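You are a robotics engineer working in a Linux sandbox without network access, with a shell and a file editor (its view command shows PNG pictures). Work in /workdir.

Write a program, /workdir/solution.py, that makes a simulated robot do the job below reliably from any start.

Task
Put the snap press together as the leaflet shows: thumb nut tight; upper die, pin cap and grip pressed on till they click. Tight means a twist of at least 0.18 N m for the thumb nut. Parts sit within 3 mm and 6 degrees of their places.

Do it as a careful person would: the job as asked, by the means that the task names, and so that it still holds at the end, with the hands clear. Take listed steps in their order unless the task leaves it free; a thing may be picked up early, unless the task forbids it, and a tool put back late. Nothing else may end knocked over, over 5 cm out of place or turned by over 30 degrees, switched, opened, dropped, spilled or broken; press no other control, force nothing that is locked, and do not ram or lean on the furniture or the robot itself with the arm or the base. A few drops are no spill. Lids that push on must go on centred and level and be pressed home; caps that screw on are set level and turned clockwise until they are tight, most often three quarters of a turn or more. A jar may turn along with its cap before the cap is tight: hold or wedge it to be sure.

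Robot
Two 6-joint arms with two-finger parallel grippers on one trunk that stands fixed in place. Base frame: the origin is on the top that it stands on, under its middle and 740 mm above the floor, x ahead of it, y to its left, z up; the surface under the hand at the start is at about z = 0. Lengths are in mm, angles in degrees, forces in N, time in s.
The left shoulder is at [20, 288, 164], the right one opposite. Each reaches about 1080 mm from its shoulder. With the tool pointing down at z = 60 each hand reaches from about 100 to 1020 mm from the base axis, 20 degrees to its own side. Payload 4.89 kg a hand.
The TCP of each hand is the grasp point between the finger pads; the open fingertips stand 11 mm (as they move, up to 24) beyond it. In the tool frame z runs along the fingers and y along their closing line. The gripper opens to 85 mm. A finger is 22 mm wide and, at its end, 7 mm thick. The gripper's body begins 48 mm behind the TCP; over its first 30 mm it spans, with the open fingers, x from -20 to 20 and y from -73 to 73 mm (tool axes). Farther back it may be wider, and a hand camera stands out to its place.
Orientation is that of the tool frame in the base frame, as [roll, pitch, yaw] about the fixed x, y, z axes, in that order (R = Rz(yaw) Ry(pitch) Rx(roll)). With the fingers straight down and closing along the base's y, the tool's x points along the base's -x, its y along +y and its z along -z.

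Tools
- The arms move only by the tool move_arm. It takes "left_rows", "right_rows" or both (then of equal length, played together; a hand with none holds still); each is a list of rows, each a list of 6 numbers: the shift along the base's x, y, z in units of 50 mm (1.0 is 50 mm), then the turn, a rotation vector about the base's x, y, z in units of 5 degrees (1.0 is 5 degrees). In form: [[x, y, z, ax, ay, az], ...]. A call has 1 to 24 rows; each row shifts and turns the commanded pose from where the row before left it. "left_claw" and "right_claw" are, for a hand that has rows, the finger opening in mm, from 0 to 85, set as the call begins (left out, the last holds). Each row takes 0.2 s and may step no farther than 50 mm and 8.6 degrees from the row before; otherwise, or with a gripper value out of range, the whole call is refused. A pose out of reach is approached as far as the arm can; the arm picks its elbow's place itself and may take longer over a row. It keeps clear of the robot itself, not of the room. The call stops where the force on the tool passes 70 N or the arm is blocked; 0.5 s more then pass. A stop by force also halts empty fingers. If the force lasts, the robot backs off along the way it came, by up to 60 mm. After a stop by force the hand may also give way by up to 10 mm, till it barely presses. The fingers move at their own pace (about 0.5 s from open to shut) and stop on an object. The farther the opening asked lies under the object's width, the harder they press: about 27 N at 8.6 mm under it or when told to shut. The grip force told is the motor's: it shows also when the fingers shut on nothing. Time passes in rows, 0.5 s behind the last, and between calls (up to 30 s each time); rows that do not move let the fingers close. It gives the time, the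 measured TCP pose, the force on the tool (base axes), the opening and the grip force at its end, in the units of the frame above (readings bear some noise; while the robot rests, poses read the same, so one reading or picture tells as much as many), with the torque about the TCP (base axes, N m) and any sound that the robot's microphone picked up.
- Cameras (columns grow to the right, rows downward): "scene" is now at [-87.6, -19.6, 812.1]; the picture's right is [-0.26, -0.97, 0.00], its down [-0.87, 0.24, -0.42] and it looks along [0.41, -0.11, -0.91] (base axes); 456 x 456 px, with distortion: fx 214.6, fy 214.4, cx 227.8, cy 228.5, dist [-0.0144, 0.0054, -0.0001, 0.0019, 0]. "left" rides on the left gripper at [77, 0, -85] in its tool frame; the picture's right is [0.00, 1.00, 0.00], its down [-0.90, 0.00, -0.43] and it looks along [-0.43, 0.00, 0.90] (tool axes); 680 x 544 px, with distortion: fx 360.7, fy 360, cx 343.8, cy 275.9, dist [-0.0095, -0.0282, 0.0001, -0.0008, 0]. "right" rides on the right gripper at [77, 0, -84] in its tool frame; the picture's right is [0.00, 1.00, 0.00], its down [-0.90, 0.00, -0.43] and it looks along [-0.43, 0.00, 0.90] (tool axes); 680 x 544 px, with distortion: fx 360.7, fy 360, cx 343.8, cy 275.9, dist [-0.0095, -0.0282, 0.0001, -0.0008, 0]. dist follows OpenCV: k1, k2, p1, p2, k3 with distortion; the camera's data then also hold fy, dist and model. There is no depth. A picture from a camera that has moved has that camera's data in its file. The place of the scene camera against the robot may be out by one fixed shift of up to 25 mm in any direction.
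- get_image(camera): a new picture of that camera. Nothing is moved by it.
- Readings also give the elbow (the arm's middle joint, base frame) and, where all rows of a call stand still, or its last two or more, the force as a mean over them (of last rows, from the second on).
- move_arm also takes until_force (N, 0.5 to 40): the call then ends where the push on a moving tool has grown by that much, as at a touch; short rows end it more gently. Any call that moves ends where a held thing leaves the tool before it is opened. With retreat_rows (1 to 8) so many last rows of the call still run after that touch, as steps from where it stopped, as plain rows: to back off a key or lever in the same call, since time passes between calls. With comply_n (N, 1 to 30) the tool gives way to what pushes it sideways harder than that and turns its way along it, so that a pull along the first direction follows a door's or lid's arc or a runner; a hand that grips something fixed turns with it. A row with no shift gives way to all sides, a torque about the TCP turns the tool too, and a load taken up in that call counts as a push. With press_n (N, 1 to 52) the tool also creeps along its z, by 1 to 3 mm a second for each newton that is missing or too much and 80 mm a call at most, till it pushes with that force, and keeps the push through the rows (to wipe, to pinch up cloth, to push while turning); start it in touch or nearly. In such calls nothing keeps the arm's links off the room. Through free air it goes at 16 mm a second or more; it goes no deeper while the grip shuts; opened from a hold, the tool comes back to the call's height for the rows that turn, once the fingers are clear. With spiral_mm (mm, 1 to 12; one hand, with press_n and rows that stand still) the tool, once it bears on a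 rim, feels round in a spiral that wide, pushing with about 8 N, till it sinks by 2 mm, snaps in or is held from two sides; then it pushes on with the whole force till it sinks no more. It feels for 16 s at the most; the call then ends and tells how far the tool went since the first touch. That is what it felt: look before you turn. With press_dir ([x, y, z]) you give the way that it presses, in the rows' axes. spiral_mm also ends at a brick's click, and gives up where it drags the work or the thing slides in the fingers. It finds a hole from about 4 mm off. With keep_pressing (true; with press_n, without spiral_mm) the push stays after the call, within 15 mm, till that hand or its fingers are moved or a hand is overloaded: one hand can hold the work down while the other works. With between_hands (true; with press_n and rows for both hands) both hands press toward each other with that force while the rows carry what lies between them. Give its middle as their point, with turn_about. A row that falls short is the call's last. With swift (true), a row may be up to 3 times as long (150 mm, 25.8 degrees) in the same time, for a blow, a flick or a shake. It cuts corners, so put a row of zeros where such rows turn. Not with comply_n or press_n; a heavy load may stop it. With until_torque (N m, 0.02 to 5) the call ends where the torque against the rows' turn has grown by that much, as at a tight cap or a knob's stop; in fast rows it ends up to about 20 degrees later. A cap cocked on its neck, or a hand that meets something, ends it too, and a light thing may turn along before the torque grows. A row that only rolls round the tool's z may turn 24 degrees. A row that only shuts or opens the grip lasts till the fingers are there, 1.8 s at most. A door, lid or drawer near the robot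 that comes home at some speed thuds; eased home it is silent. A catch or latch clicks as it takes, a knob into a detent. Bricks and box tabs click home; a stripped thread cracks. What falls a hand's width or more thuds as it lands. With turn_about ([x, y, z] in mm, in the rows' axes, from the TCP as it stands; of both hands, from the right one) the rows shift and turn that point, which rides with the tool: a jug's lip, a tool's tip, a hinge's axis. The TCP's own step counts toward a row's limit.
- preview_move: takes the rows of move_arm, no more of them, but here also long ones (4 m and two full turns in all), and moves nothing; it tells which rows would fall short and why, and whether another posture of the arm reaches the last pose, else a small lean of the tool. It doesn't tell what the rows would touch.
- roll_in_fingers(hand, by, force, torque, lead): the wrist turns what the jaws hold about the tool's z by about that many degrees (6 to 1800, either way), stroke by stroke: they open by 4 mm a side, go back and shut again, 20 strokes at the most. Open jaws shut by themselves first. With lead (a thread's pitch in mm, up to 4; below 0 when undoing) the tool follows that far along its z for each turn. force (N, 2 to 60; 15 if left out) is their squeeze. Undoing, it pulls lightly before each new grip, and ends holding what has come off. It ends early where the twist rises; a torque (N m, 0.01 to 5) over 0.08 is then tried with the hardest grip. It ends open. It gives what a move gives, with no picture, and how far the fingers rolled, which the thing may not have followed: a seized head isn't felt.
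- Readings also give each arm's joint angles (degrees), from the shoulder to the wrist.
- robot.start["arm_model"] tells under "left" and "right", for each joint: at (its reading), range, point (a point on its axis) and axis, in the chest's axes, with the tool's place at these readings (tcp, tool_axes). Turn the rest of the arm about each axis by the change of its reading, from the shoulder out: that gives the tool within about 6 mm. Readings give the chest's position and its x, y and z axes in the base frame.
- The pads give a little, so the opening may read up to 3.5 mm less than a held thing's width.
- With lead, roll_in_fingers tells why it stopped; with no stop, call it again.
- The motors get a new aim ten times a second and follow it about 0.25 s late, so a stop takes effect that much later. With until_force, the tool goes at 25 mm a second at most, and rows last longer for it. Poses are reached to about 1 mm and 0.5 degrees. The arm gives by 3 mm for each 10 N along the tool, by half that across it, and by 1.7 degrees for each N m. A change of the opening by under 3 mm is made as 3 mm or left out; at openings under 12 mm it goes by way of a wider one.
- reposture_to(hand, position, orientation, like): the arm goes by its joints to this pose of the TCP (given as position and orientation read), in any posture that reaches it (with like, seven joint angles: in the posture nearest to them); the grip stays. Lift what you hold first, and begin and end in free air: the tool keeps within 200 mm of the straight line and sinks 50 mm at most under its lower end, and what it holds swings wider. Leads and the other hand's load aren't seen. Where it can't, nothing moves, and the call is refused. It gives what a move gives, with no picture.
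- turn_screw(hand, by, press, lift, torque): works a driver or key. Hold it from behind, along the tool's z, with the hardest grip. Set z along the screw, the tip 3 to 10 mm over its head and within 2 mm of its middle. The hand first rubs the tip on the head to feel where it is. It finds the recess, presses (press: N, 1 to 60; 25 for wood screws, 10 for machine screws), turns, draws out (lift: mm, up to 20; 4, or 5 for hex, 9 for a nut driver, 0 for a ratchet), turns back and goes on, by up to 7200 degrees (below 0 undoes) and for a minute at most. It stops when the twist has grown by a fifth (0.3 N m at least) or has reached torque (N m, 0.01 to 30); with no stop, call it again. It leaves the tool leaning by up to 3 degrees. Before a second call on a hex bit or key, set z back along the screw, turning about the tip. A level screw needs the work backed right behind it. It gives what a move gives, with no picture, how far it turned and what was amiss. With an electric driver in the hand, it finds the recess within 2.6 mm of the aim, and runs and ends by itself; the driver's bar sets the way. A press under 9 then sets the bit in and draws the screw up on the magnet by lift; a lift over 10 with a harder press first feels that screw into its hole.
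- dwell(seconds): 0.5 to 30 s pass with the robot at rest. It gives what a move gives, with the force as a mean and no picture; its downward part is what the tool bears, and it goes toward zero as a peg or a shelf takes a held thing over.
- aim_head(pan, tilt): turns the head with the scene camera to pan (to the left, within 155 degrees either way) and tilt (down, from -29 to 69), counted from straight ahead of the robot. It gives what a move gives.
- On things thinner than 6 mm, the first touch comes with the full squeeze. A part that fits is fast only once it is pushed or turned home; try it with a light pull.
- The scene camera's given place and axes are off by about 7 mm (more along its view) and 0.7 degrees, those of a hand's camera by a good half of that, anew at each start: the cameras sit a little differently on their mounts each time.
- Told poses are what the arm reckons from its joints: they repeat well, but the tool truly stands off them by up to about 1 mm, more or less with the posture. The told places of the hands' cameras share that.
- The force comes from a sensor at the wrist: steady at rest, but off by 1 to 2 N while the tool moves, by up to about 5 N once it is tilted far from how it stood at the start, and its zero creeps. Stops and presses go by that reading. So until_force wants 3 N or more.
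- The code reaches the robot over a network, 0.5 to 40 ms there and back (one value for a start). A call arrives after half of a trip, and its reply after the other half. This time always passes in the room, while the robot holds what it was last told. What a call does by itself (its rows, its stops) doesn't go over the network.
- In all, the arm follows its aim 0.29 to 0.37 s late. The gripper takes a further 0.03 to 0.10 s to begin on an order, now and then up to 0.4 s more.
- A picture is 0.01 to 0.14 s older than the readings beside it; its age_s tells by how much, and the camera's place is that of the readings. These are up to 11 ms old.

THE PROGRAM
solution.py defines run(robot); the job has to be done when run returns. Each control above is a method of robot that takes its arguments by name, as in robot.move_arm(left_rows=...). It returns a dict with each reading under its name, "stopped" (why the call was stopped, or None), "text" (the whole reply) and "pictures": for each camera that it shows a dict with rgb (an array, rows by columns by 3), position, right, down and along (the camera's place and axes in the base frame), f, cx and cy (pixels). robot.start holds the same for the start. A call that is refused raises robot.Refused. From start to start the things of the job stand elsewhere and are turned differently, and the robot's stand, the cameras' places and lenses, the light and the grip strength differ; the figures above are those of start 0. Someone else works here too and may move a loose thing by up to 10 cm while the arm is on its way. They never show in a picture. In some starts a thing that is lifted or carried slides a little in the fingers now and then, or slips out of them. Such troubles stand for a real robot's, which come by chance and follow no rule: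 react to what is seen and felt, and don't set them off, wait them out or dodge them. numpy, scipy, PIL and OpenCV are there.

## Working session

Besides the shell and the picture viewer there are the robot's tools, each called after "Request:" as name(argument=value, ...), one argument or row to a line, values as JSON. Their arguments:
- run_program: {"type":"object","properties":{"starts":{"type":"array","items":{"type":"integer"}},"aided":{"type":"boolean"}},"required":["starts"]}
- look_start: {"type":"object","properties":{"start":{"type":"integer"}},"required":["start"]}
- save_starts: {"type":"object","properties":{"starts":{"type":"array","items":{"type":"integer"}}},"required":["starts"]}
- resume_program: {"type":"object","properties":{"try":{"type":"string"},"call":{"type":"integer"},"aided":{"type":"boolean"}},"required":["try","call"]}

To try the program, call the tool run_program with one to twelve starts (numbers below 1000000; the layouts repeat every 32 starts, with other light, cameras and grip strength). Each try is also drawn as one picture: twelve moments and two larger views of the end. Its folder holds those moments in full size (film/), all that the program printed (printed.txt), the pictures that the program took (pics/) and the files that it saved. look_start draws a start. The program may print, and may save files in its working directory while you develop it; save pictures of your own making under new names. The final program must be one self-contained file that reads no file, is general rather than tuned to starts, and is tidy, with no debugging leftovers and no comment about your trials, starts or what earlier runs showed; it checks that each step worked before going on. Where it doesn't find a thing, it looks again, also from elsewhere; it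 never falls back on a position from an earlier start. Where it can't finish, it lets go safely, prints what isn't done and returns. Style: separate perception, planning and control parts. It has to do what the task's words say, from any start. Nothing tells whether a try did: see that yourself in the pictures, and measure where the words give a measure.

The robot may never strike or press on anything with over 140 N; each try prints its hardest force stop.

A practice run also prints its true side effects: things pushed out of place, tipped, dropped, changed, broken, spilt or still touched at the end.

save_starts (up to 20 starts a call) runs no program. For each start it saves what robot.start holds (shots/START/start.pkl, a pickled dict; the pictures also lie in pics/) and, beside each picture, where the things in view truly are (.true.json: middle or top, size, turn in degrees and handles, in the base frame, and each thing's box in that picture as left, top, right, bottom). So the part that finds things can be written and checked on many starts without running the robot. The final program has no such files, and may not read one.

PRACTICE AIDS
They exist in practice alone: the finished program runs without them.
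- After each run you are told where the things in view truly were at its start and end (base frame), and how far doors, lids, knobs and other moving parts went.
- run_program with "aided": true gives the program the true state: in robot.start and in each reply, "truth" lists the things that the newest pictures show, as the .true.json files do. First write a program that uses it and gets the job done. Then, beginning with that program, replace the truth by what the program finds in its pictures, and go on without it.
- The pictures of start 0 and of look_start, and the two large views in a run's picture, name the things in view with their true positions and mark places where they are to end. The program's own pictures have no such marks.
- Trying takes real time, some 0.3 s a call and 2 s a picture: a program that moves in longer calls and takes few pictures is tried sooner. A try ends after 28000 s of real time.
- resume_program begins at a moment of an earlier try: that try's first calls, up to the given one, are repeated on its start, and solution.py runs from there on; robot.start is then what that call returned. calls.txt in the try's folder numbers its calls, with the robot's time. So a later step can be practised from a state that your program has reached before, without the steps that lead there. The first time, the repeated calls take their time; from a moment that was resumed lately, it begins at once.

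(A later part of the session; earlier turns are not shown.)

```bash
cd /workdir; cat src/g_job.py
```

```text
ATTEMPTS = 9
SEEN_WELL = 0.3
SEAT_PLAY = 3.5


class Assembly:
    """The steps of the leaflet.

    stance is the tool pose that was last tried.  When a step keeps failing,
    the room that the camera took there is shunned, so that the plan changes.
    """

    def __init__(self, shop):
        self.shop = shop
        self.clicked = set()
        self.stance, self.shunned = SAME, Solids()

    # --- Places

    def braces(self, helper, name, place, obstacles):
        back, point = BACKS[name]
        return braces(helper.side, carry(self.shop.things[back].pose, point), -place.way, obstacles)

    def place_of(self, name):
        """Where a part is to be let go; for the nut that is the start of the thread."""
        shop, part = self.shop, PARTS[name]
        seat = part.seat @ shift(0, 0, THREAD_LENGTH * (name == "thumb nut"))
        place = Place(shop.things[part.host], seat, seat[:3, 2] * part.lead)
        if name not in BACKS:
            return place
        return replace(place, helpers={
            shop.other(helper).side: arm_solids(helper.side, brace, 0).moved(SAME, -14)
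            for helper in shop.hands.values()
            for brace in itertools.islice(self.braces(helper, name, place, shop.obstacles()), 1)})

    def obstacles(self, hand, thing):
        return self.shop.lasting_obstacles(hand, thing) + self.shunned

    def suited(self, hand, place):
        """A place as turned to suit the way the load is held, or None if there is no such turn."""
        obstacles = self.obstacles(hand, hand.load).moved(SAME, 1)
        setting = plan_seat(hand.load.name, hand.side, hand.handle, hand.held, place, obstacles)
        return setting and setting[1]

    def next_move(self, thing, place):
        shop = self.shop
        near = shop.nearest_hand(thing.centre)
        obstacles = {hand.side: self.obstacles(hand, thing) for hand in (near, shop.other(near))}
        if move := plan_move(thing, place, shop.stopovers(thing), obstacles):
            return move
        if not len(self.shunned.rows):
            raise Trouble(f"there is no way to take the {thing.name}")
        self.shunned = Solids()
        return self.next_move(thing, place)

    def sits(self, name, place):
        thing = self.shop.things[name]
        if name == "thumb nut" and thing.is_near(place.pose @ shift(0, 0, -THREAD_LENGTH * 0.7), 3, 6):
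            return True
        return thing.is_near(place.pose, 3, 6) and (name not in BACKS or name in self.clicked)

    # --- Taking parts and letting them go

    def pick(self, hand, thing, handle, grasp, views, lift):
        shop = self.shop
        self.stance = thing.pose @ grasp
        shop.travel(hand, thing.pose @ grasp, handle.width + PICK_PLAY)
        for _ in range(2):
            views.append(shop.look(hand))
            if not follow_up(thing, views, shop.known):
                raise Trouble(f"the {thing.name} has been moved")
            hand.creep(thing.pose @ grasp)
            hand.settle(thing.pose @ grasp)
        hand.grip()
        hand.load, hand.handle = thing, handle
        hand.held = as_gripped(thing.model, handle, inverse(hand.pose) @ thing.pose)
        if not hand.holds or hand.feel(shift(*lift) @ hand.pose, 12):
            self.release(hand)
            raise Trouble(f"the {thing.name} didn't come with the fingers")

    def release(self, hand):
        thing = hand.load
        thing.pose = hand.pose @ hand.held
        hand.load = None
        hand.rest(1, claw=max(hand.opening, hand.handle.width) + RELEASE_PLAY)
        self.shop.withdraw(hand)

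    def lay_down(self, hand, spots=()):
        """Puts the load down at the first of these places, or of any others, that suits the way it is held."""
        spots = itertools.chain(spots, self.shop.stopovers(hand.load))
        for spot in filter(None, (self.suited(hand, spot) for spot in spots)):
            self.stance = hand.carrying(spot.poised)
            self.shop.travel(hand, hand.carrying(spot.poised))
            self.slide(hand, spot, 4)
            self.release(hand)
            return
        raise Trouble(f"there is no room to lay the {hand.load.name} down")

    def fetch(self, name, place):
        """Gives a hand that holds a part in a way that suits its place, or None if the part sits there already."""
        shop = self.shop
        for _ in range(5):
            for hand in shop.hands.values():
                if hand.load and hand.load.name == name and self.suited(hand, place):
                    return hand
                if hand.load:
                    self.lay_down(hand)
            views, thing = shop.locate(name), shop.things[name]
            if name == "return spring" and thing.pose[2, 2] < -0.3:
                thing.pose = thing.about_centre(turn(180, 0, 0)).pose
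            if self.sits(name, place):
                return None
            side, handle, grasp, goal = self.next_move(thing, place)
            self.pick(shop.hands[side], thing, handle, grasp, views, place.way_back(thing))
            if goal is not place:
                self.lay_down(shop.hands[side], [goal])
        raise Trouble(f"the {name} can't be taken in a way that suits its place")

    # --- Lining up

    def gauge(self, hand, host, views):
        """Measures how the load sits in the fingers, and where its host is."""
        shop, thing, known = self.shop, hand.load, self.shop.known
        shop.track_press(views, shop.other(hand))
        pinch = hand.pose @ shift(0, 0, fingertip(hand.opening) - 8)
        thing.pose = slid(thing, pinch, views, known)
        seen = sightings(shop.press, views, known) + sightings(thing, views, known)
        freedoms = [(thing, IN_FINGERS, pinch)] + [(view, BETWEEN_ARMS) for view in views[1:]]
        if host is not shop.press:
            seen += sightings(host, views, known)
            freedoms.append((host, (0.7, 0.7, 0.7, 1, 1, 0 if host.model.is_round else 1)))
        fit(seen, freedoms, (6, 4, 3, 2, 2))
        if sharpness(sightings(thing, views, known)) > SEEN_WELL:
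            hand.held = inverse(hand.pose) @ thing.pose

    def measure(self, hand, place):
        """Has both hands look at the load by its place."""
        shop, thing = self.shop, hand.load
        views = [shop.look(hand)]
        at_seat = arm_solids(hand.side, hand.carrying(place.pose), hand.opening + RELEASE_PLAY)
        eyes = [thing.centre + hand.pose[:3, :3] @ way for way in ((1, 0, 0), (1, 0, 1), (0, 0, 1), (1, 0, -1))]
        for _ in range(2):
            views += shop.look_at(shop.other(hand), thing, eyes, (170, 210, 260), (75, 60, 45, 30), at_seat)
            eyes = [views[-1].eye]
        self.gauge(hand, place.host, views)

    def line_up(self, hand, place):
        """Brings the load before its place and measures it there; gives the place as turned to suit the grasp."""
        for _ in range(3):
            turned = self.suited(hand, place)
            if turned is None:
                break
            self.stance = hand.carrying(turned.poised)
            self.shop.travel(hand, hand.carrying(turned.poised))
            if hand.feel(hand.carrying(turned.poised)):
                hand.line(shift(*-8 * turned.way) @ hand.pose, 4)
            self.measure(hand, turned)
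            if hand.load.at(hand.pose @ hand.held).is_near(turned.poised, 5, 5):
                hand.settle(hand.carrying(turned.poised))
                return turned
        raise Trouble(f"the {hand.load.name} can't be lined up as it is held")

    # --- Putting parts in

    def depth_left(self, hand, place):
        return (place.pose - hand.pose @ hand.held)[:3, 3] @ place.way

    def slide(self, hand, place, force=6):
        """Moves the load along its way in till it meets something; gives how far it is from the seat."""
        hand.line(shift(*2.5 * place.way) @ hand.carrying(place.pose), 2.5, until_force=force)
        return self.depth_left(hand, place)

    def back_off(self, hand, place):
        """Draws the load back the way it went in; tells whether it came."""
        hand.aim = start = hand.pose
        stuck = hand.feel(shift(*(self.depth_left(hand, place) - np.linalg.norm(place.entry)) * place.way) @ start)
        if stuck:
            hand.line(start, 5)
        return not stuck

    def insert(self, hand, place):
        """Slides the load up to its seat; where it catches, it feels round for the way in."""
        short = 2.5 if hand.load.name == "return spring" else SEAT_PLAY
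        for _ in range(4):
            caught = self.slide(hand, place)
            if caught < short:
                return
            hand.play([hand.aim] * 2, press_n=8, press_dir=place.way.tolist(), spiral_mm=3)
            left = self.depth_left(hand, place)
            if left > caught - 1.2:
                break
            place = place.at(shift(*left * place.way) @ hand.pose @ hand.held)
        raise Trouble(f"the {hand.load.name} doesn't go in")

    def insert_lever(self, hand, place):
        """Lowers the lever into the fork; where it catches on a cheek, it tries a little to the side."""
        for aside in (0, 0.9, -0.9, 1.8, -1.8):
            tried = place.at(place.pose @ shift(aside, 0, 0))
            hand.settle(hand.carrying(tried.poised))
            if self.slide(hand, tried) < SEAT_PLAY:
                return
        raise Trouble("the press lever doesn't go in")

    def brace(self, hand, place):
        """Sets the other hand's shut fingertips behind what takes this one's load."""
        shop, helper = self.shop, self.shop.other(hand)
        obstacles = shop.space(helper).obstacles + arm_solids(hand.side, hand.carrying(place.pose), hand.opening)
        brace = next(self.braces(helper, hand.load.name, place, obstacles), None)
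        if brace is None:
            raise Trouble(f"there is no room for both hands at the {hand.load.name}")
        poised = hand.aim
        helper.rest(1, claw=0)
        shop.travel(helper, brace)
        helper.creep(brace)
        if not np.allclose(hand.aim, poised):
            shop.travel(hand, poised, give_way=False)
            hand.creep(poised)
        if not helper.line(shift(*-(BRACE_LEAD + 5) * place.way) @ brace, 1.5, until_force=3):
            raise Trouble(f"the {helper.side} hand has missed the {BACKS[hand.load.name][0]}")

    def press_home(self, hand, place):
        """Pushes the load on against the other hand till it clicks."""
        self.brace(hand, place)
        helper, way = self.shop.other(hand), place.way
        stay, free, clicks = helper.pose, hand.force, hand.clicks
        self.insert(hand, place)
        while hand.clicks == clicks and (free - hand.force) @ way < 36 and self.depth_left(hand, place) > -5:
            yielded = (helper.pose - stay)[:3, 3] @ way
            drive({hand: [shift(*way) @ hand.aim] * 3, helper: [shift(*-(0.5 + yielded) * way) @ helper.aim] * 3})
        if hand.clicks > clicks:
            self.clicked.add(hand.load.name)
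        drive({hand: [hand.pose] * 2, helper: [shift(*share * way) @ stay for share in (0, 3)]})
        if hand.load.name not in self.clicked:
            raise Trouble(f"the {hand.load.name} doesn't click")

    def inspect(self, name, pose):
        """Makes sure, from two sides, that a part which was let go has this pose."""
        shop, thing = self.shop, self.shop.things[name]
        views = [shop.look(hand) for hand in shop.hands.values()]
        for hand in (*shop.hands.values(), *shop.hands.values(), None):
            freedoms = [(thing, (2, 2, 2, 1.5, 1.5, 0 if thing.model.is_round else 1.5))]
            fit(sightings(thing, views, shop.known) + sightings(shop.press, views, shop.known),
                freedoms + [(view, BETWEEN_ARMS) for view in views], (6, 4, 3, 2))
            sights = [view.eye - thing.centre for view in views
                      if sharpness(sightings(thing, [view], shop.known)) > SEEN_WELL]
            if any(20 < angle_between(*pair) < 160 for pair in itertools.combinations(sights, 2)):
                if thing.is_near(pose, 3, 6):
                    return
                break
            if hand:
                views += shop.look_at(hand, thing, [view.eye for view in views], tilts=(70, 50, 30))
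        raise Trouble(f"the {name} doesn't sit at its place")

    def mount(self, name):
        """Puts a part on the press."""
        place = self.place_of(name)
        hand = self.fetch(name, place)
        if hand is None:
            return
        place = self.line_up(hand, place)
        put_in = self.press_home if name in BACKS else self.insert_lever if name == "press lever" else self.insert
        try:
            put_in(hand, place)
        except Trouble:
            if name in self.clicked or not hand.holds or not self.back_off(hand, place):
                self.release(hand)
            raise
        self.release(hand)
        self.shop.withdraw(self.shop.other(hand))
        self.inspect(name, place.pose)

    # --- The thumb nut

    def stroke(self, hand, poses, twist):
        """Turns the nut through these poses and goes back.

        Gives the angle after which the twist was reached (infinite if it wasn't),
        and how far aside the nut seems to be from where it was taken to be.
        """
        free = hand.force
        hand.grip()
        if abs(hand.opening - KNURL.width) > 3.5:
            hand.rest(1, claw=KNURL.width + RELEASE_PLAY)
            raise Trouble("the fingers missed the thumb nut")
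        push = hand.force - free
        reached = hand.play(poses[1:], until_torque=twist)
        push += hand.force
        hand.rest(1, claw=KNURL.width + RELEASE_PLAY)
        push -= hand.force
        got_to = np.argmin([angle_between(pose[:3, 1], hand.pose[:3, 1]) for pose in poses])
        hand.play(poses[got_to::-1])
        angle = got_to * angle_between(poses[0][:3, 1], poses[1][:3, 1])
        return angle if reached else math.inf, push * (0.06, 0.06, 0)

    def tighten(self, name):
        """Screws the nut down till it resists from the start of a stroke, then firmly home."""
        shop = self.shop
        nut, seat = shop.things[name], shop.press.pose @ PARTS[name].seat
        hand, poses = max(((hand, plan_stroke(hand.side, seat, shop.lasting_obstacles(hand, nut)))
                           for hand in shop.hands.values()), key=lambda plan: len(plan[1]))
        shop.travel(hand, poses[0], KNURL.width + RELEASE_PLAY)
        hand.creep(poses[0])
        resisted = 0
        for _ in range(3200 // (STROKE_STEP * (len(poses) - 1))):
            angle, aside = self.stroke(hand, poses, 0.24)
            poses = [shift(*aside) @ pose for pose in poses]
            hand.play(poses[:1])
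            resisted = resisted + 1 if angle < 40 else 0
            slow = [between(a, b, share / 4) for a, b in zip(poses[:6], poses[1:]) for share in range(4)]
            if resisted and self.stroke(hand, slow, 0.42)[0] < math.inf or resisted == 4:
                nut.pose = seat
                shop.withdraw(hand)
                self.inspect(name, seat)
                return
        raise Trouble(f"the {name} doesn't get tight")

    # --- The whole

    def recover(self):
        """Brings both hands into free air; they open on what they have lost or what holds fast."""
        for hand in self.shop.hands.values():
            hand.relax()
            if hand.load and not (hand.holds and attempt(self.shop.withdraw, hand)):
                self.release(hand)
            self.shop.withdraw(hand)

    def empty_hands(self):
        self.recover()
        for hand in self.shop.hands.values():
            if hand.load:
                self.lay_down(hand)

    def review(self):
        """Takes a fresh look at the bench, and strikes the last parts off the list if they no longer sit."""
        shop = self.shop
        self.empty_hands()
        shop.look_round()
        for name in shop.mounted[::-1]:
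            try:
                self.inspect(name, shop.things[name].pose)
                return
            except Trouble:
                shop.mounted.remove(name)

    def step(self, name, failures):
        """Does a step of the leaflet that has failed so many times before."""
        if failures:
            self.recover()
            self.shop.check_press()
        if failures < 2:
            self.shunned = Solids()
        else:
            self.shunned += Box((70, 110), (-22, 22), (-125, -80), frame=self.stance).solid
        self.mount(name)
        if name == "thumb nut":
            self.tighten(name)
        self.shop.mounted.append(name)

    def assemble(self):
        """Follows the leaflet till it is done or a step keeps failing."""
        failures = collections.Counter()
        for name in iter(self.shop.next_part, None):
            if failures[name] == ATTEMPTS:
                return
            if not attempt(self.step, name, failures[name]):
                failures[name] += 1
                if failures[name] in (3, 6):
                    attempt(self.review)

    def stand_clear(self):
        """Puts down what is still held, and takes the hands away from the press."""
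        attempt(self.empty_hands)
        for hand in self.shop.hands.values():
            attempt(self.shop.park, hand)


def attempt(action, *arguments):
    """Tells whether an action went through; if not, prints why."""
    try:
        action(*arguments)
        return True
    except Exception as trouble:
        print(f"Trouble: {trouble}.")
        return False


def run(robot):
    shop = Workshop(robot)
    job = Assembly(shop)
    if any(attempt(shop.survey) for _ in range(3)):
        job.assemble()
        job.stand_clear()
    left = [name for name in PARTS if name not in shop.mounted]
    print("Not done: " + ", ".join(left) + "." if left else "The snap press is put together.")
```

```bash
cd /workdir; cat src/e_control.py src/f_workshop.py
```

```text
# =============================================================================
# Control
# =============================================================================

def fits_a_row(a, b):
    return np.linalg.norm((b - a)[:3, 3]) < 46 and np.linalg.norm(rotation_vector(b @ inverse(a))) < 8.4


def drive(ways, claws=None, **options):
    """Runs hands through their poses, a row for each; tells whether a touch that was asked for ended it."""
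    leader = next(iter(ways))
    for first in range(0, len(ways[leader]), 24):
        call = {hand.side + "_rows": hand.rows_through(poses[first:first + 24]) for hand, poses in ways.items()}
        call.update({hand.side + "_claw": float(np.clip(claw, 0, FULL_OPENING))
                     for hand, claw in (claws or {}).items() if claw is not None})
        reply = leader.robot.move_arm(**call, **options)
        leader.readings.update(reply)
        stop = reply["stopped"]
        for hand in ways:
            hand.clicks += any(sound in str(reply.get("heard")) for sound in ("click", "snap"))
            if stop or "press_n" in options:
                hand.aim = hand.pose
        if stop and "left the tool" in stop:
            raise Trouble("the part has slipped out of the fingers")
        if stop and "asked" not in stop and "spiral_mm" not in options:
            raise Trouble(f"the {leader.side} arm {stop}")
        if stop:
            return True
    return False


class Hand:
    """One arm with its gripper and camera.

    aim is the pose that the arm is being told to keep; in contact it lies
    beyond the measured pose by as much as the arm gives.  load is the thing in
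    the fingers, handle where they hold it, and held its pose in the tool frame.
    """

    def __init__(self, robot, side, readings):
        self.robot, self.side, self.readings = robot, side, readings
        self.camera = Camera()
        self.aim = self.pose
        self.load, self.handle, self.held = None, None, SAME
        self.clicks = 0

    @property
    def pose(self):
        pose = shift(*self.readings[self.side + "_position"])
        pose[:3, :3] = Rotation.from_euler("xyz", self.readings[self.side + "_orientation"], degrees=True).as_matrix()
        return pose

    @property
    def opening(self):
        return float(np.clip(self.readings[self.side + "_opening"], 0, FULL_OPENING + 1))

    @property
    def force(self):
        return np.array(self.readings[self.side + "_contact_force"], float)

    @property
    def holds(self):
        """Whether the fingers are as far apart as their load is wide."""
        return abs(self.opening - self.handle.width) < 3.5

    def carrying(self, pose):
        """The tool pose that puts the load at this pose."""
        return pose @ inverse(self.held)

    def picture(self):
        self.rest(1)
        return self.robot.get_image(camera=self.side)["pictures"][self.side]

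    def rows_through(self, poses):
        rows = []
        for pose in poses:
            rows.append([*(pose[:3, 3] - self.aim[:3, 3]) / 50, *rotation_vector(pose @ inverse(self.aim)) / 5])
            self.aim = pose
        return np.round(rows, 5).tolist()

    def play(self, poses, claw=None, **options):
        return drive({self: poses}, {self: claw}, **options)

    def line(self, goal, step=25.0, **options):
        """Moves straight to a pose, by so many mm a row."""
        count = max(np.linalg.norm(goal[:3, 3] - self.aim[:3, 3]) / step,
                    np.linalg.norm(rotation_vector(goal @ inverse(self.aim))) / min(7, 2 * step), 0.5)
        return self.play([between(self.aim, goal, share) for share in spread(0, 1, 1 / count)[1:]], **options)

    def feel(self, goal, force=8):
        """Moves slowly to a pose; tells whether it met something on the way."""
        behind = self.force @ unit((goal - self.aim)[:3, 3])
        return self.line(goal, 5, until_force=force + float(np.clip(behind - 3, 0, 25)))

    def creep(self, goal):
        """Moves slowly to a pose, on a way that should be free."""
        if self.feel(goal):
            raise Trouble(f"the {self.side} hand touched something on its way")

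    def relax(self):
        """Gives way to whatever the hand is pushing or pulling on."""
        for _ in range(4):
            self.aim = self.pose
            self.rest(3)
            if np.linalg.norm(self.force) < 10:
                return
            self.line(shift(*5 * unit(self.force)) @ self.pose, 3)

    def rest(self, rows=2, claw=None):
        """Stands still, so that the fingers finish moving and the force is a mean."""
        self.play([self.aim] * rows, claw)

    def strays(self, by):
        """Whether the measured pose is off the aim by more than so many mm or degrees."""
        error = inverse(self.aim) @ self.pose
        return max(np.linalg.norm(error[:3, 3]), np.linalg.norm(rotation_vector(error))) > by

    def settle(self, goal):
        """In free air: brings the measured pose to a goal.

        The arm doesn't follow very small steps, so it comes anew from a little way off.
        """
        for _ in range(3):
            if np.allclose(self.aim, goal) and not self.strays(0.5):
                break
            if self.strays(0.5):
                self.aim = between(self.aim, self.pose, 1 if self.strays(1.2) else 0.6)
            self.play([between(self.aim, goal, 0.5) @ shift(0, 0, -1.5), goal @ shift(0, 0, -1.5), goal, goal])

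    def grip(self):
        """Shuts the fingers and waits till they have stopped."""
        self.rest(1, claw=0)
        for _ in range(3):
            if self.readings[self.side + "_grip_force"] > 15:
                break
            self.rest(2)

    def follow(self, postures, claw=None):
        """Travels through postures that were planned from where the arm stands."""
        if self.strays(1.2):
            self.aim = self.pose
        poses = [self.aim]
        for a, b in zip(postures, postures[1:]):
            for count in range(1, 200) if np.any(a != b) else ():
                leg = [arm_chain(self.side, a + (b - a) * step / count)[0] for step in range(1, count + 1)]
                if all(map(fits_a_row, poses[-1:] + leg, leg)):
                    poses += leg + leg[-1:]
                    break
        self.play(poses[1:-1] or poses, claw)


# =============================================================================
# The job
# =============================================================================

FOUND, SURE = 0.42, 0.55
PRESS_SHARPNESS = 0.3
LEAFLET_ZONE = Box((455, 800), (-700, 400), (0, 290)).solid
UNSEEN = LEAFLET_ZONE + Box((120, 460), (-700, 700), (0, 110)).solid


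class Workshop:
    """What is known of the bench, and the two hands that look at it and move over it."""

    def __init__(self, robot):
        readings = dict(robot.start)
        self.hands = {side: Hand(robot, side, readings) for side in SIDES}
        self.things = {}
        self.mounted = []
        self.clutter = UNSEEN

    @property
    def known(self):
        for hand in self.hands.values():
            if hand.load:
                hand.load.pose = hand.pose @ hand.held
        return list(self.things.values())

    @property
    def press(self):
        return self.things["press"]

    @property
    def boards(self):
        return [self.things[name] for name in ("small board", "lever board") if name in self.things]

    @property
    def loose(self):
        return [thing for thing in self.known if thing.name in PARTS and thing.name not in self.mounted]

    @property
    def bench_ends(self):
        return BENCH_ENDS.solids.moved(shift(0, self.press.pose[1, 3], 0))

    def move_press(self, pose):
        """Notes a new pose of the press, and with it of all that is mounted on it."""
        move = pose @ inverse(self.press.pose)
        for name in ["press", "press board", *self.mounted]:
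            self.things[name].pose = move @ self.things[name].pose

    def next_part(self):
        return next((name for name in PARTS if name not in self.mounted), None)

    def other(self, hand):
        return next(other for other in self.hands.values() if other is not hand)

    def nearest_hand(self, point):
        return self.hands["left" if point[1] > self.press.pose[1, 3] else "right"]

    def obstacles(self, *without):
        return ROOM.solids + self.clutter + solids_of(thing for thing in self.known if thing not in without)

    def lasting_obstacles(self, hand, *without):
        """What is in a hand's way even when the other one has made room."""
        other = self.other(hand)
        return self.obstacles(*without) + arm_solids(other.side, self.parking(other), FULL_OPENING)

    def stopovers(self, thing):
        return stopovers(thing, self.press, self.boards, self.obstacles(thing))

    def space(self, hand, opening=None):
        other = self.other(hand)
        obstacles = self.obstacles(hand.load) + arm_solids(other.side, other.pose, other.opening)
        load = placed(hand.held, hand.load.model.balls) if hand.load else Shape.balls
        return Space(hand.side, obstacles, hand.opening if opening is None else opening, load=load)

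    # --- Moving

    def withdraw(self, hand):
        """Takes a hand straight out into free air; where it meets something, it goes back and tries another way."""
        start = hand.pose
        out = self.space(hand).way_out(start)
        if out is start:
            return
        for goal in (out, shift(0, 0, 20) @ start @ shift(0, 0, -30), start @ shift(0, 0, -30), shift(0, 0, 30) @ start):
            if goal is not None:
                hand.aim = hand.pose
                if not hand.feel(goal):
                    return
                hand.line(start, 5)
        raise Trouble(f"the {hand.side} hand is caught")

    def parking(self, hand):
        """The tool pose at which a hand is out of the other one's way."""
        return shift(500, self.press.pose[1, 3] + 430 * SIDES[hand.side], 400) @ leaning(180, 0)

    def park(self, hand):
        self.travel(hand, self.parking(hand), give_way=False)

    def travel(self, hand, goal, claw=None, give_way=True):
        """Takes a hand to a pose, or to the free air straight before it; the other hand may have to give way."""
        self.withdraw(hand)
        other, opening, route = self.other(hand), hand.opening if claw is None else claw, None
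        beside = Space(hand.side, arm_solids(other.side, other.pose, other.opening), opening)
        end, joints = self.space(hand, opening).way_out(goal), arm_joints(hand.side, goal, LIMP)
        if end is not None and joints is not None and beside.gap(joints) > 4:
            route = self.space(hand, max(hand.opening, opening)).route(hand.pose, end)
        if route is not None:
            hand.follow(route, claw)
        elif give_way:
            self.park(other)
            self.travel(hand, goal, claw, give_way=False)
        else:
            raise Trouble(f"the {hand.side} arm finds no free way")

    # --- Looking

    def look(self, hand):
        picture = hand.picture()
        grippers = [Thing(each.side, hand_model(round(each.opening), each is not hand), each.pose)
                    for each in self.hands.values()]
        return View(picture, hand.camera, grippers, Thing("pads", pad_model(hand.opening), hand.pose))

    def look_from(self, hand, choices, keep_off=Solids()):
        """A view from the first of these tool poses that the hand can get to, in a list."""
        space = self.space(hand, FULL_OPENING)
        for pose in itertools.islice(filter(Space(hand.side, space.obstacles + keep_off, FULL_OPENING).admits,
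                                            choices), 4):
            route = space.route(hand.pose, pose)
            if route is not None:
                hand.follow(route, FULL_OPENING)
                return [self.look(hand)]
        return []

    def look_towards(self, hand, target, distance, heading, tilt):
        """A view of a place from about this distance and direction, in a list."""
        self.withdraw(hand)
        changes = sorted(itertools.product((0, 40), (0, -15, 15, -30, 30), (0, -10, 10)), key=np.linalg.norm)
        return self.look_from(hand, (viewpoint(target, *np.add((distance, heading, tilt), change))
                                     for change in changes))

    def look_at(self, hand, thing, eyes=(), distances=(170, 230), tilts=(40, 25), keep_off=Solids()):
        """The view of a thing that adds most to those from these places, in a list."""
        self.withdraw(hand)
        other = self.other(hand)
        blockers = (solids_of(each for each in self.known if each.name != thing.name).grown(-1) + self.clutter
                    + arm_solids(other.side, other.pose, other.opening))
        return self.look_from(hand, viewpoints(hand.side, hand.pose, thing, blockers, eyes, distances, tilts), keep_off)

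    def sweep(self, hand):
        """Views of the hand's half of the bench."""
        side = SIDES[hand.side]
        target = self.press.pose[:3, 3] + (0, 280 * side, 10)
        self.park(self.other(hand))
        return self.look_towards(hand, target, 330, 0, 30) + self.look_towards(hand, target, 330, 90 * side, 25)

    def circle(self, hand):
        """Views of the press from three sides."""
        target = self.press.pose[:3, 3] + 100 * UP
        return [view for distance, heading, tilt in ((270, 20, 20), (250, 80, 50), (250, 140, 35))
                for view in self.look_towards(hand, target, distance, -heading * SIDES[hand.side], tilt)]

    def add(self, name, model, views, region, upright_only=False, merit=FOUND):
        """Searches views for a thing, and keeps it if it is found."""
        results = search(Thing(name, model, SAME), views, self.known, region, upright_only)
        if results and results[0][0] > merit:
            self.things[name] = results[0][1]
        return name in self.things

    def find_press(self):
        views = []
        for ahead, aside, tilt in ((330, 240, 0), (300, 170, 15), (380, 280, 0)):
            for side, hand in self.hands.items():
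                views += self.look_towards(hand, (ahead, aside * SIDES[side], 0), 440, 0, tilt)
            if self.add("press", PRESS, views, ((200, 480), (-300, 300), (PRESS.centre[2],) * 2), True):
                self.things["press board"] = Thing("press board", PRESS_BOARD, self.press.pose)
                return views
        raise Trouble("the press is not to be seen")

    def survey(self):
        """Finds the press, learns how the cameras sit, and takes stock of the bench."""
        self.things, self.clutter = {}, UNSEEN
        for hand in self.hands.values():
            hand.aim = hand.pose
            hand.line(shift(0, 0, 350 - hand.pose[2, 3]) @ hand.pose, 40)
        views, close = self.find_press(), []
        self.clutter += self.bench_ends
        for hand in self.hands.values():
            views += self.sweep(hand)
            close += self.circle(hand)
        calibrate(self.press, close, self.known)
        self.things["press board"].pose = self.press.pose
        for view in views:
            view.refresh()
        self.take_stock(views + close)

    def look_round(self):
        """Looks anew at the press and the bench."""
        views, close = [], []
        for hand in self.hands.values():
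            views += self.sweep(hand)
            close += self.circle(hand)
        self.track_press(close, self.hands["right"])
        self.take_stock(views + close)

    def take_stock(self, views):
        """Finds the leaflet, the boards, the loose parts and what else is in the way."""
        middle = self.press.pose[1, 3]
        at_home = [name for name in HOMES
                   if name not in self.mounted and (name not in self.things or self.is_at_home(self.things[name]))]
        for name, model, ahead in (("leaflet", LEAFLET, (450, 650)), ("small board", SMALL_BOARD, (220, 460)),
                                   ("lever board", LEVER_BOARD, (220, 460))):
            self.add(name, model, views, (ahead, (middle - 420, middle + 420), (model.centre[2],) * 2), True, 0.55)
        self.things.update({name: Thing(name, MODELS[name], home) for name in at_home for home in self.homes(name)})
        for name in sorted(PARTS, key=lambda name: (MODELS[name].colour == "wire", -MODELS[name].radius)):
            if name not in self.mounted and not (name in at_home and name in self.things):
                self.add(name, MODELS[name], views, ((150, 490), (middle - 500, middle + 450), (8, 44)), merit=0.3)
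        self.clutter = self.bench_ends + heaps(views, self.known)
        if "leaflet" not in self.things:
            self.clutter += LEAFLET_ZONE

    def track_press(self, views, hand):
        """Corrects the pose of the press as the arm of the first view reckons; if it is gone, this hand seeks it."""
        press = self.press.at(shift(*self.press.pose[:2, 3], 0) @ turn(0, 0, rotation_vector(self.press.pose)[2]))
        seen = sightings(press, views, self.known)
        fit(seen, [(press, (3, 3, 0.7, 0.1, 0.1, 1.5))] + [(view, BETWEEN_ARMS) for view in views[1:]],
            (10, 6, 4, 3, 2))
        if sharpness(seen) > PRESS_SHARPNESS:
            self.move_press(press.pose)
            return
        x, y, z = press.centre
        views = [view for heading in (0, -60 * SIDES[hand.side])
                 for view in self.look_towards(hand, (x, y, z), 400, heading, 25)]
        others = [thing for thing in self.known if thing.name not in ("press board", *self.mounted)]
        for merit, found in search(press, views, others, ((x - 130, x + 130), (y - 130, y + 130), (z, z)), True)[:1]:
            if merit > FOUND:
                self.move_press(found.pose)
        raise Trouble("the press has been moved")

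    def check_press(self):
        """Has a free hand make sure, from well away, that the press is where it is thought to be."""
        for hand in self.hands.values():
            if not hand.load and (views := self.look_at(hand, self.press, distances=(300, 360), tilts=(35, 20))):
                self.track_press(views, hand)
                return

    def guesses(self, name, views):
        """Yields places to look for a part at: where it was, round about in these views, then anywhere."""
        thing, middle = Thing(name, MODELS[name], SAME), self.press.pose[1, 3]
        if name in self.things:
            thing = self.things.pop(name)
            yield thing
            x, y, _ = thing.centre
            around = (x - 130, x + 130), (y - 130, y + 130), (8, 44)
            yield from candidates(search(thing, views, self.known, around), 1)
        first = self.nearest_hand(thing.centre)
        views = []
        for hand in (first, self.other(first)):
            views += self.sweep(hand) + self.circle(hand)
            everywhere = (0, 720), (middle - 640, middle + 640), (8, 44)
            certain = [other for other in self.known if other not in self.loose or self.is_at_home(other)]
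            yield from candidates(search(thing, views, certain, everywhere), 3)

    def homes(self, name):
        """The pose of a part on its board, in a list, if it has a place there."""
        board, home = HOMES.get(name, (None, None))
        return [self.things[board].pose @ home] if board in self.things else []

    def is_at_home(self, thing):
        return any(thing.is_near(home, 7, 10) for home in self.homes(thing.name))

    def rivals(self, thing):
        """The other loose parts that are believed to be where this one is."""
        return [other for other in self.loose if np.linalg.norm(other.centre - thing.centre) < 12]

    def finds(self, name):
        """Yields (merit, thing, views) for what looks like a part from close by; stops when one is sure."""
        seen = []
        for guess in self.guesses(name, seen):
            for again in (False, True):
                views = self.close_ups(guess)
                seen += views
                if len(views) < 2:
                    break
                region = [(middle - reach, middle + reach) for middle, reach in zip(guess.centre, (20, 20, 12))]
                known = [other for other in self.known if other not in self.rivals(guess)]
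                merit, guess = search(guess, views, known, region, tried=[guess.pose, *self.homes(name)])[0]
                if merit < 0.3:
                    break
                yield merit, guess, views
                if merit > (FOUND if self.is_at_home(guess) or (again and guess.model.is_round) else SURE):
                    return

    def locate(self, name):
        """Finds a loose part afresh; gives the views that show it."""
        for merit, thing, views in by_score(self.finds(name), 1):
            if merit > FOUND:
                for rival in self.rivals(thing):
                    del self.things[rival.name]
                self.things[name] = thing
                self.clutter = self.clutter.without(thing.balls, 15)
                return views
        raise Trouble(f"the {name} is not to be found")

    def close_ups(self, guess):
        """Two views of where a part is thought to be; they also correct the pose of the board that it is on."""
        self.things[guess.name], views = guess, []
        first = self.nearest_hand(guess.centre)
        for hand in (first, first, self.other(first), self.other(first)):
            if len(views) < 2:
                views += self.look_at(hand, guess, [view.eye for view in views],
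                                      (170, 230) if guess.model.radius < 50 else (210, 260))
        for board in self.boards:
            if np.linalg.norm(board.centre - guess.centre) < board.model.radius + 30:
                fit(sightings(board, views, self.known), [(board, (1, 1, 0, 0, 0, 0.5))])
        del self.things[guess.name]
        return views
```

```bash
cd /workdir; cat src/d_planning.py
```

```text
# =============================================================================
# Planning
# =============================================================================

TRAVEL_GAP = 14.0
FREE_GAP = 22.0
LEAST_GAP, AMPLE_GAP = 1.2, 3.0
LIFT = 32.0
PICK_PLAY, RELEASE_PLAY = 11, 8
JOINT_LEVERS = np.array([800, 900, 700, 400, 320, 130]) * math.pi / 180
EASY_JOINTS = np.array([20, 0, 100, 100, 90, 0])
LIMP = 12.0


def arm_solids(side, pose, opening):
    """An arm with its hand as an obstacle for the other one."""
    links = arm_chain(side, arm_joints(side, pose, LIMP))[1]
    rods = [Rod(a - unit(b - a) * radius * 0.8, b + unit(b - a) * radius * 0.8, radius).solid for a, b, radius in links]
    return Solids.union(rods).moved(SAME, -12) + hand_model(round(opening)).solids.moved(pose, -3)


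@functools.lru_cache(maxsize=None)
def hand_balls(opening, play=0):
    """The skin of the hand, with a margin that grows with the distance from the fingertips.

    With play, it takes in the fingers both at the opening and so much wider.
    """
    balls = hand_model(opening + play).balls.copy()
    if play:
        balls = np.vstack([balls] + [Box((-11, 11), (y, y), (0, fingertip(opening)), grid=4.5).balls
                                     for y in (-opening / 2, opening / 2)])
    balls[:, 3] += np.clip(-balls[:, 2] / 20, 0, 4)
    return balls


class Space:
    """The room that one arm has among a set of obstacles."""

    def __init__(self, side, obstacles, opening, play=0, load=Shape.balls):
        """load holds the balls, in the tool frame, of a part that is carried."""
        self.side, self.obstacles = side, obstacles
        self.balls = np.vstack([hand_balls(round(opening), play), load])

    def hand_gap(self, pose, cap=30.0):
        return self.obstacles.clearance(placed(pose, self.balls), cap)

    def arm_gap(self, joints, cap=30.0):
        pose, links = arm_chain(self.side, joints)
        chains = [rod_balls(*link) for link in links]
        gap = self.obstacles.clearance(np.vstack(chains[1:] + [chains[0][3:]]), cap)
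        hand = placed(pose, np.array([(0, 0, -120, 45), (0, 0, -60, 70), (0, 0, 0, 50), (80, 0, -100, 28)]))
        for moving, fixed in ((np.vstack([hand, *chains[4:]]), chains[0]), (hand, chains[2])):
            apart = np.linalg.norm(moving[:, None, :3] - fixed[None, :, :3], axis=2)
            gap = min(gap, (apart - moving[:, 3:] - fixed[:, 3]).min())
        return gap

    def gap(self, joints, cap=30.0):
        return min(self.hand_gap(arm_chain(self.side, joints)[0], cap), self.arm_gap(joints, cap))

    def admits_arm(self, pose):
        joints = arm_joints(self.side, pose)
        return joints is not None and self.arm_gap(joints, TRAVEL_GAP + 1) > TRAVEL_GAP

    def admits(self, pose):
        """Whether the tool at this pose is in reach and in free air."""
        return self.admits_arm(pose) and self.hand_gap(pose) > TRAVEL_GAP

    def way_out(self, pose, wanted=FREE_GAP):
        """The pose in free air to which the roomiest straight way leads from this one, or None."""
        gap = self.hand_gap(pose)
        if gap >= wanted:
            return pose
        back = -pose[:3, 2]
        level = unit(back * (1, 1, 0))
        best, least_cost = None, math.inf
        for way in map(unit, (back, UP, back + UP, level, level + back, (0, -1, 0), (0, 1, 0), (-1, 0, 0), (1, 0, 0),
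                              (0, -2, 1))):
            cost = 0.0
            for gone in range(5, 160, 5):
                there = shift(*gone * way) @ pose
                room = self.hand_gap(there)
                cost += 1 / max(room, 0.5) ** 2
                if room < np.clip(gap, -2, 2) - 0.5 or cost >= 0.9 * least_cost:
                    break
                if room >= wanted:
                    if self.admits_arm(there):
                        best, least_cost = there, cost
                    break
        return self.way_out(pose, wanted - 7) if best is None and wanted > TRAVEL_GAP else best

    def _leg_is_free(self, a, b, gap_a, gap_b):
        """Whether a straight move of the joints keeps its distance, as far as its ends allow."""
        length = np.linalg.norm((b - a) * JOINT_LEVERS) + 1e-6
        gone = 0.0
        while gone < length:
            need = min(TRAVEL_GAP, gap_a - 1 + 0.05 * gone, gap_b - 1 + 0.05 * (length - gone))
            gap = self.gap(a + (b - a) * gone / length, 70)
            if gap < need:
                return False
            gone += max(5.0, gap - need / 2)
        return True

    def _stand_offs(self, joints):
        """Postures that the arm can reach by lifting or drawing back the tool."""
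        pose, gap = arm_chain(self.side, joints)[0], self.gap(joints)
        postures = [joints]
        for up, back in ((50, 0), (0, 50), (60, 50), (0, 110), (130, 0), (120, 80), (220, 0), (220, 60)):
            posture = arm_joints(self.side, shift(0, 0, up) @ pose @ shift(0, 0, -back), 4)
            if posture is not None and self._leg_is_free(joints, posture, gap, TRAVEL_GAP + 1):
                postures.append(posture)
        return postures

    def route(self, start, goal):
        """Postures that lead clear of everything from one tool pose to another, or None."""
        first, last = arm_joints(self.side, start, LIMP), arm_joints(self.side, goal, 4)
        if first is None or last is None or self.gap(last) < AMPLE_GAP:
            return None

        def free(a, b):
            return self._leg_is_free(a, b, self.gap(a), self.gap(b))

        def duration(path):
            return sum(np.abs(b - a).max() for a, b in zip(path, path[1:]))

        if free(first, last):
            return [first, last]
        pairs = list(itertools.product(self._stand_offs(first), self._stand_offs(last)))
        for path in sorted(([first, a, b, last] for a, b in pairs), key=duration):
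            if free(path[1], path[2]):
                return path
        dice = np.random.default_rng(0)
        for _ in range(300):
            a, b = pairs[dice.integers(len(pairs))]
            via = np.clip(a + (b - a) * dice.random() + dice.normal(0, 22, 6), *JOINT_RANGE.T)
            if self.gap(via) > TRAVEL_GAP + 5 and free(a, via) and free(via, b):
                return [first, a, via, b, last]
        return None


def strain(side, pose):
    """How far from an easy posture the arm is at a tool pose; infinite if it is out of reach."""
    joints = arm_joints(side, pose)
    if joints is None:
        return math.inf
    spare = np.abs(JOINT_RANGE - joints[:, None]).min()
    return float((((joints - EASY_JOINTS) / (150, 150, 150, 130, 80, 250)) ** 2).sum() + ramp(spare, 20, 0))


def viewpoint(target, distance, heading, tilt, roll=180):
    """The tool pose from which the hand's camera sees a target well clear of the fingers."""
    return (shift(*target) @ leaning(heading, tilt, roll) @ shift(0, 0, -distance)
            @ turn(0, 15, 0) @ shift(*-CAMERA_PLACE))


def viewpoints(side, start, thing, blockers, eyes, distances, tilts):
    """Tool poses for a look at a thing, the best first.

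    A good one shows much of it, from another side than the eyes that have seen
    it already, and is near the pose at which the tool starts.
    """
    now = arm_joints(side, start, LIMP)
    rated = []
    for distance, tilt, heading, roll in itertools.product(distances, tilts, range(0, 360, 15), (180, 0)):
        pose = viewpoint(thing.centre, distance, heading, tilt, roll)
        joints = arm_joints(side, pose)
        if joints is None:
            continue
        eye = carry(pose, CAMERA_PLACE)
        points = carry(thing.pose, thing.model.outline(carry(inverse(thing.pose), eye))[:, :3])
        shown = 1 - blockers.in_line(thing.centre, eye, thing.model.radius).hide(points, eye).mean()
        novelty = min([math.sin(math.radians(angle_between(eye - thing.centre, other - thing.centre)))
                       for other in eyes], default=1)
        worth = shown * min(novelty, 0.9) * distances[0] / distance
        rated.append((worth - 0.0012 * np.abs(joints - now).max() - 0.03 * strain(side, pose), pose))
    return [pose for _, pose in by_score(rated, len(rated))]


def grasps_on(model, handle):
    """The ways to take a part by one handle, as (quality, tool pose in the handle's frame)."""
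    tip, hand = fingertip(handle.width), hand_model(round(handle.width + 4)).solids
    first, last = handle.span
    line = np.outer(np.arange(first + 0.25, last, 0.5), UP)
    skin, centre = placed(inverse(handle.frame), model.balls), carry(inverse(handle.frame), model.centre)
    heights = spread(first - 3, last + 6, max(min(2.5, model.radius / 8), (last - first) / 6))
    found = {}
    for slant, height, depth in itertools.product(range(0, 151, 10), heights, (-3.5, -2, 0, 1.5, 3, 5.5, 8, 11, 15)):
        grasp = shift(0, 0, height) @ leaning(0, slant) @ shift(0, 0, depth + handle.depth - tip)
        across, _, along = carry(inverse(grasp), line).T
        insets = np.minimum(10 - np.abs(across), tip - 1 - handle.depth - along)
        on_pad = (insets > 0) & (along > tip - 30 + handle.depth)
        length = 0.5 * on_pad.sum()
        if length >= 4 and hand.clearance(placed(inverse(grasp), skin), 1) > 0:
            leverage = 0 if model.is_round else abs(line[on_pad, 2].mean() - centre[2])
            flaws = (handle.flaw + abs(slant - handle.slant) / 120 + 0.01 * abs(across[on_pad].mean())
                     + 0.004 * (depth + leverage))
            quality = min(length / min(last - first, 18), 1) + 0.6 * min(insets[on_pad].max() / 7, 1) - flaws
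            found[slant, round(grasp[0, 3]), round(grasp[2, 3])] = quality, grasp
    return found.values()


@dataclass(frozen=True, eq=False)
class Grasp:
    """A way to hold a part: poses are the tool's on the part, one for each turn that a round part allows."""
    quality: float
    handle: Handle
    poses: np.ndarray


@functools.lru_cache(maxsize=None)
def grasps(name):
    """The ways to hold a part, the best first."""
    model, found = MODELS[name], []
    for handle in PARTS[name].handles:
        for (quality, hold), roll in itertools.product(grasps_on(model, handle), (SAME, turn(0, 0, 180))):
            poses = handle.frame @ spins(name) @ hold @ roll
            found += [Grasp(quality, handle, alike) for alike in ([poses] if model.is_round else poses[:, None])]
    return sorted(found, key=lambda grasp: -grasp.quality)


@functools.lru_cache(maxsize=None)
def spins(name):
    """The turns about its handle that make no difference to the fingers."""
    return np.array([turn(0, 0, angle) for angle in range(0, 360, 10 if MODELS[name].is_round else 180)])


def best_stance(space, choices, passes):
    """Of some tool poses, the roomiest and easiest one as (score, index), or None.

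    passes are the shifts of that pose through which the tool has to get as well.
    """
    hopeful = np.flatnonzero(choices[:, 2, 3] - TOOL_LENGTH * choices[:, 2, 2] > 60)
    for balls, reach in ((space.balls[space.balls[:, 2] > 15][::2], 40), (space.balls[::9], 200)):
        if not len(hopeful):
            return None
        points = balls[:, :3] @ choices[hopeful, :3, :3].transpose(0, 2, 1) + choices[hopeful, None, :3, 3]
        close = space.obstacles.near(choices[:, :3, 3].mean(0), reach + np.ptp(choices[:, :3, 3], axis=0).max() / 2)
        gaps = close.distances(points.reshape(-1, 3)).min(0, initial=99).reshape(-1, len(balls)) - balls[:, 3]
        hopeful = hopeful[gaps.min(1) >= LEAST_GAP]
    best = None
    for effort, index in sorted((0.15 * strain(space.side, choices[index]), index) for index in hopeful):
        if effort == math.inf or (best is not None and best[0] >= 1 - effort):
            break
        stops, gap = [way @ choices[index] for way in (SAME, *passes)], AMPLE_GAP
        for stop in stops:
            gap = space.hand_gap(stop, gap) if gap >= LEAST_GAP else gap
        score = 0.5 + 0.5 * gap / AMPLE_GAP - effort
        if gap >= LEAST_GAP and (best is None or score > best[0]) and all(map(space.admits_arm, (stops[0], stops[-1]))):
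            score -= 0.15 * (1 - space.arm_gap(arm_joints(space.side, stops[0]), 50) / 50)
            best = max(best or (score, index), (score, index))
    return best


def as_gripped(model, handle, held):
    """The pose of a part in the tool frame, once the pads have squared and centred it."""
    frame = held @ handle.frame
    middle = carry(frame, (0, 0, np.clip(carry(inverse(frame), (0, 0, 17))[2], *handle.span)))
    across = frame[:3, 1] * np.sign(frame[1, 1])
    if model.is_round:
        across = unit(np.array([0, 1, 0]) - frame[1, 2] * frame[:3, 2])
    squared = turn(*unit(cross(across, (0, 1, 0))) * angle_between(across, (0, 1, 0)))
    return shift(middle[0], 0, middle[2]) @ squared @ shift(*-middle) @ held


@dataclass(frozen=True)
class Place:
    """Where a part is to go.

    seat is its pose on the host, and entry leads from there, in the host's
    axes, to where the part is still clear of the host.  helpers tells, for
    each hand that may bring the part, what room the other one needs there.
    """
    host: Thing
    seat: np.ndarray
    entry: np.ndarray
    helpers: dict = field(default_factory=lambda: {side: Solids() for side in SIDES})

    @property
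    def pose(self):
        return self.host.pose @ self.seat

    @property
    def poised(self):
        return self.host.pose @ shift(*self.entry) @ self.seat

    @property
    def way(self):
        """The direction in which the part goes in."""
        return -unit(self.host.pose[:3, :3] @ self.entry)

    def at(self, pose):
        return replace(self, seat=inverse(self.host.pose) @ pose)

    def way_back(self, thing):
        """The shift that frees a part: back along its way in if it has got part of that way, else upward."""
        back = (self.poised - thing.pose)[:3, 3]
        on_way = np.linalg.norm(cross(back, self.way)) < 2.5 and 0 < -back @ self.way < np.linalg.norm(self.entry) + 3
        return self.way * (back @ self.way) if on_way else LIFT * UP


def plan_seat(name, side, handle, held, place, obstacles):
    """Of the turns that a part may have at its place, the best as it is held: (score, place), or None."""
    if side not in place.helpers:
        return None
    seats = place.pose @ (spins(name) if MODELS[name].is_round else SAME[None])
    way_in = [shift(*share * place.host.pose[:3, :3] @ place.entry) for share in (0.5, 1)]
    space = Space(side, obstacles + place.helpers[side], handle.width, RELEASE_PLAY)
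    stance = best_stance(space, seats @ inverse(held), way_in)
    return stance and (stance[0], place.at(seats[stance[1]]))


def takings(name, side, pose, obstacles):
    """A function that gives the best stance for taking a part at this pose with a grasp."""
    spaces = {handle: Space(side, obstacles, handle.width, PICK_PLAY) for handle in PARTS[name].handles}
    return functools.cache(lambda grasp: best_stance(spaces[grasp.handle], pose @ grasp.poses, [shift(0, 0, LIFT)]))


def settings(name, side, place, obstacles):
    """A function that gives the best stance for setting a part at this place with a grasp."""
    return functools.cache(lambda grasp: plan_seat(
        name, side, grasp.handle, as_gripped(MODELS[name], grasp.handle, inverse(grasp.poses[0])), place, obstacles))


def best_grasp(name, first, second, is_fit=bool):
    """The grasp that is best for two such functions and passes a last test, or None."""
    best, best_score = None, -math.inf
    for grasp in grasps(name):
        if grasp.quality + 1.75 < best_score:
            break
        if first(grasp) and grasp.quality + first(grasp)[0] + 0.9 > best_score and second(grasp):
            score = grasp.quality + first(grasp)[0] + second(grasp)[0]
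            if score > best_score and is_fit(grasp):
                best, best_score = grasp, score
    return best


@dataclass(frozen=True)
class Stopover(Place):
    """A place to lay a part down at; rest is its pose when it has been let go and lies flat."""
    rest: np.ndarray = None


def stopovers(thing, press, boards, obstacles):
    """Yields places on the boards, then on the bench, where there is room to lay a part down."""
    def lying(lean):
        part = thing.at(turn(0, 90, 0) if thing.model.is_round else turn(*lean * thing.model.length_axis))
        return shift(*-part.centre[:2], 1.5 - part.balls[:, 2].min()) @ part.pose

    areas = [(board, (-70, 70), ys, BOARD_TOP) for board in boards for ys in ((0, 60), (-60, 0))]
    areas += [(press, (-100, 120), (150 * side, 480 * side), 0) for side in (1, -1)]
    areas.sort(key=lambda area: np.linalg.norm(carry(area[0].pose, (0, np.mean(area[2]), 0)) - thing.centre))
    for host, xs, ys, level in sorted(areas, key=lambda area: area[0] is press):
        tall = obstacles.above(level + 2)
        spots = np.array(list(itertools.product(spread(*xs, 10), spread(*ys, 10), [level])))
        room = np.minimum(tall.distances(carry(host.pose, spots)).min(0), thing.model.radius + 40)
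        spot = spots[(room - 0.02 * np.linalg.norm(carry(host.pose, spots) - thing.centre, axis=1)).argmax()]
        for yaw in (90, 45, 135, 270, 315, 225, 0, 180):
            frame = shift(*spot) @ turn(0, 0, yaw)
            rest = host.pose @ frame @ lying(0)
            if tall.clearance(thing.at(rest).balls) > 8:
                for lean in (0,) if thing.model.is_round else (0, -LEAN, LEAN):
                    yield Stopover(host, frame @ lying(lean), 8 * UP, rest=rest)


def rested(thing, obstacles):
    """The pose of a thing when it is set exactly on what it is close above."""
    gap = obstacles.clearance(thing.balls)
    return shift(0, 0, -gap) @ thing.pose if abs(gap) < 2 else thing.pose


def plan_move(thing, place, spots, obstacles):
    """The side, handle, tool pose on the part and goal for the next move of a part, or None.

    obstacles holds what is in the way of each arm, the better placed one first.
    The goal is the place asked for or, if no grasp serves both for taking and
    for setting the part, one of the spots from which one does.
    """
    name, ground = thing.name, obstacles["left"]
    take = {side: takings(name, side, rested(thing, ground), solids) for side, solids in obstacles.items()}
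    mount = {side: settings(name, side, place, solids) for side, solids in obstacles.items()}

    def move(side, grasp, goal):
        return side, grasp.handle, grasp.poses[take[side](grasp)[1]], goal

    @functools.cache
    def gets_there(side, grasp):
        held = as_gripped(thing.model, grasp.handle, inverse(grasp.poses[0]))
        space = Space(side, obstacles[side], grasp.handle.width, load=placed(held, thing.model.balls))
        before = space.way_out(mount[side](grasp)[1].poised @ inverse(held))
        return before is not None and space.admits(before)

    def leads_on(spot, side):
        retake = takings(name, side, rested(thing.at(spot.rest), ground), obstacles[side])
        return any(mount[side](grasp) and retake(grasp) and gets_there(side, grasp) for grasp in grasps(name))

    for side in obstacles:
        if grasp := best_grasp(name, mount[side], take[side], functools.partial(gets_there, side)):
            return move(side, grasp, place)
    for spot, side in itertools.product(spots, obstacles):
        grasp = best_grasp(name, take[side], settings(name, side, spot, obstacles[side]))
        if grasp and any(leads_on(spot, other) for other in obstacles):
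            return move(side, grasp, spot)
    return None


BRACE_LEAD = 7.0


def braces(side, point, push, obstacles):
    """Yields tool poses just short of where the shut fingertips push on a point, the best first."""
    space, tips = Space(side, obstacles, 0), np.array([(x, y, fingertip(0)) for x in (-8, 8) for y in (-5, 5)])
    rated = []
    for slant, heading, roll in itertools.product((0, 20, 35, 50, 65), range(0, 360, 30), (0, 90, 180, 270)):
        pose = pointing(-push) @ leaning(heading, slant, roll)
        depths = carry(pose, tips) @ push
        foremost = carry(pose, tips[depths > depths.max() - 0.5].mean(0))
        pose = shift(*point - foremost - BRACE_LEAD * push) @ pose
        rated.append((-slant / 150 - 0.15 * strain(side, pose), pose))
    for _, pose in by_score(rated, len(rated)):
        if space.admits_arm(pose) and space.hand_gap(pose) > 4 and space.admits(pose @ shift(0, 0, -25)):
            yield pose


STROKE_STEP = 7


def plan_stroke(side, seat, obstacles):
    """The tool poses of the longest clockwise stroke that a hand can make with the thumb nut."""
    space = Space(side, obstacles, KNURL.width, RELEASE_PLAY)
    best = []
    for slant, roll in itertools.product((25, 35), (0, 180)):
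        hold = shift(0, 0, 9 + slant / 8) @ leaning(0, slant, roll) @ shift(0, 0, 5 - fingertip(KNURL.width))
        poses = [seat @ turn(0, 0, -angle) @ hold for angle in range(-119, 120, STROKE_STEP)]
        for free, stroke in itertools.groupby(poses, lambda pose: space.hand_gap(pose, 4) > 2.5
                                              and space.admits_arm(pose)):
            best = max(best, list(stroke) if free else [], key=len)
    return best
```

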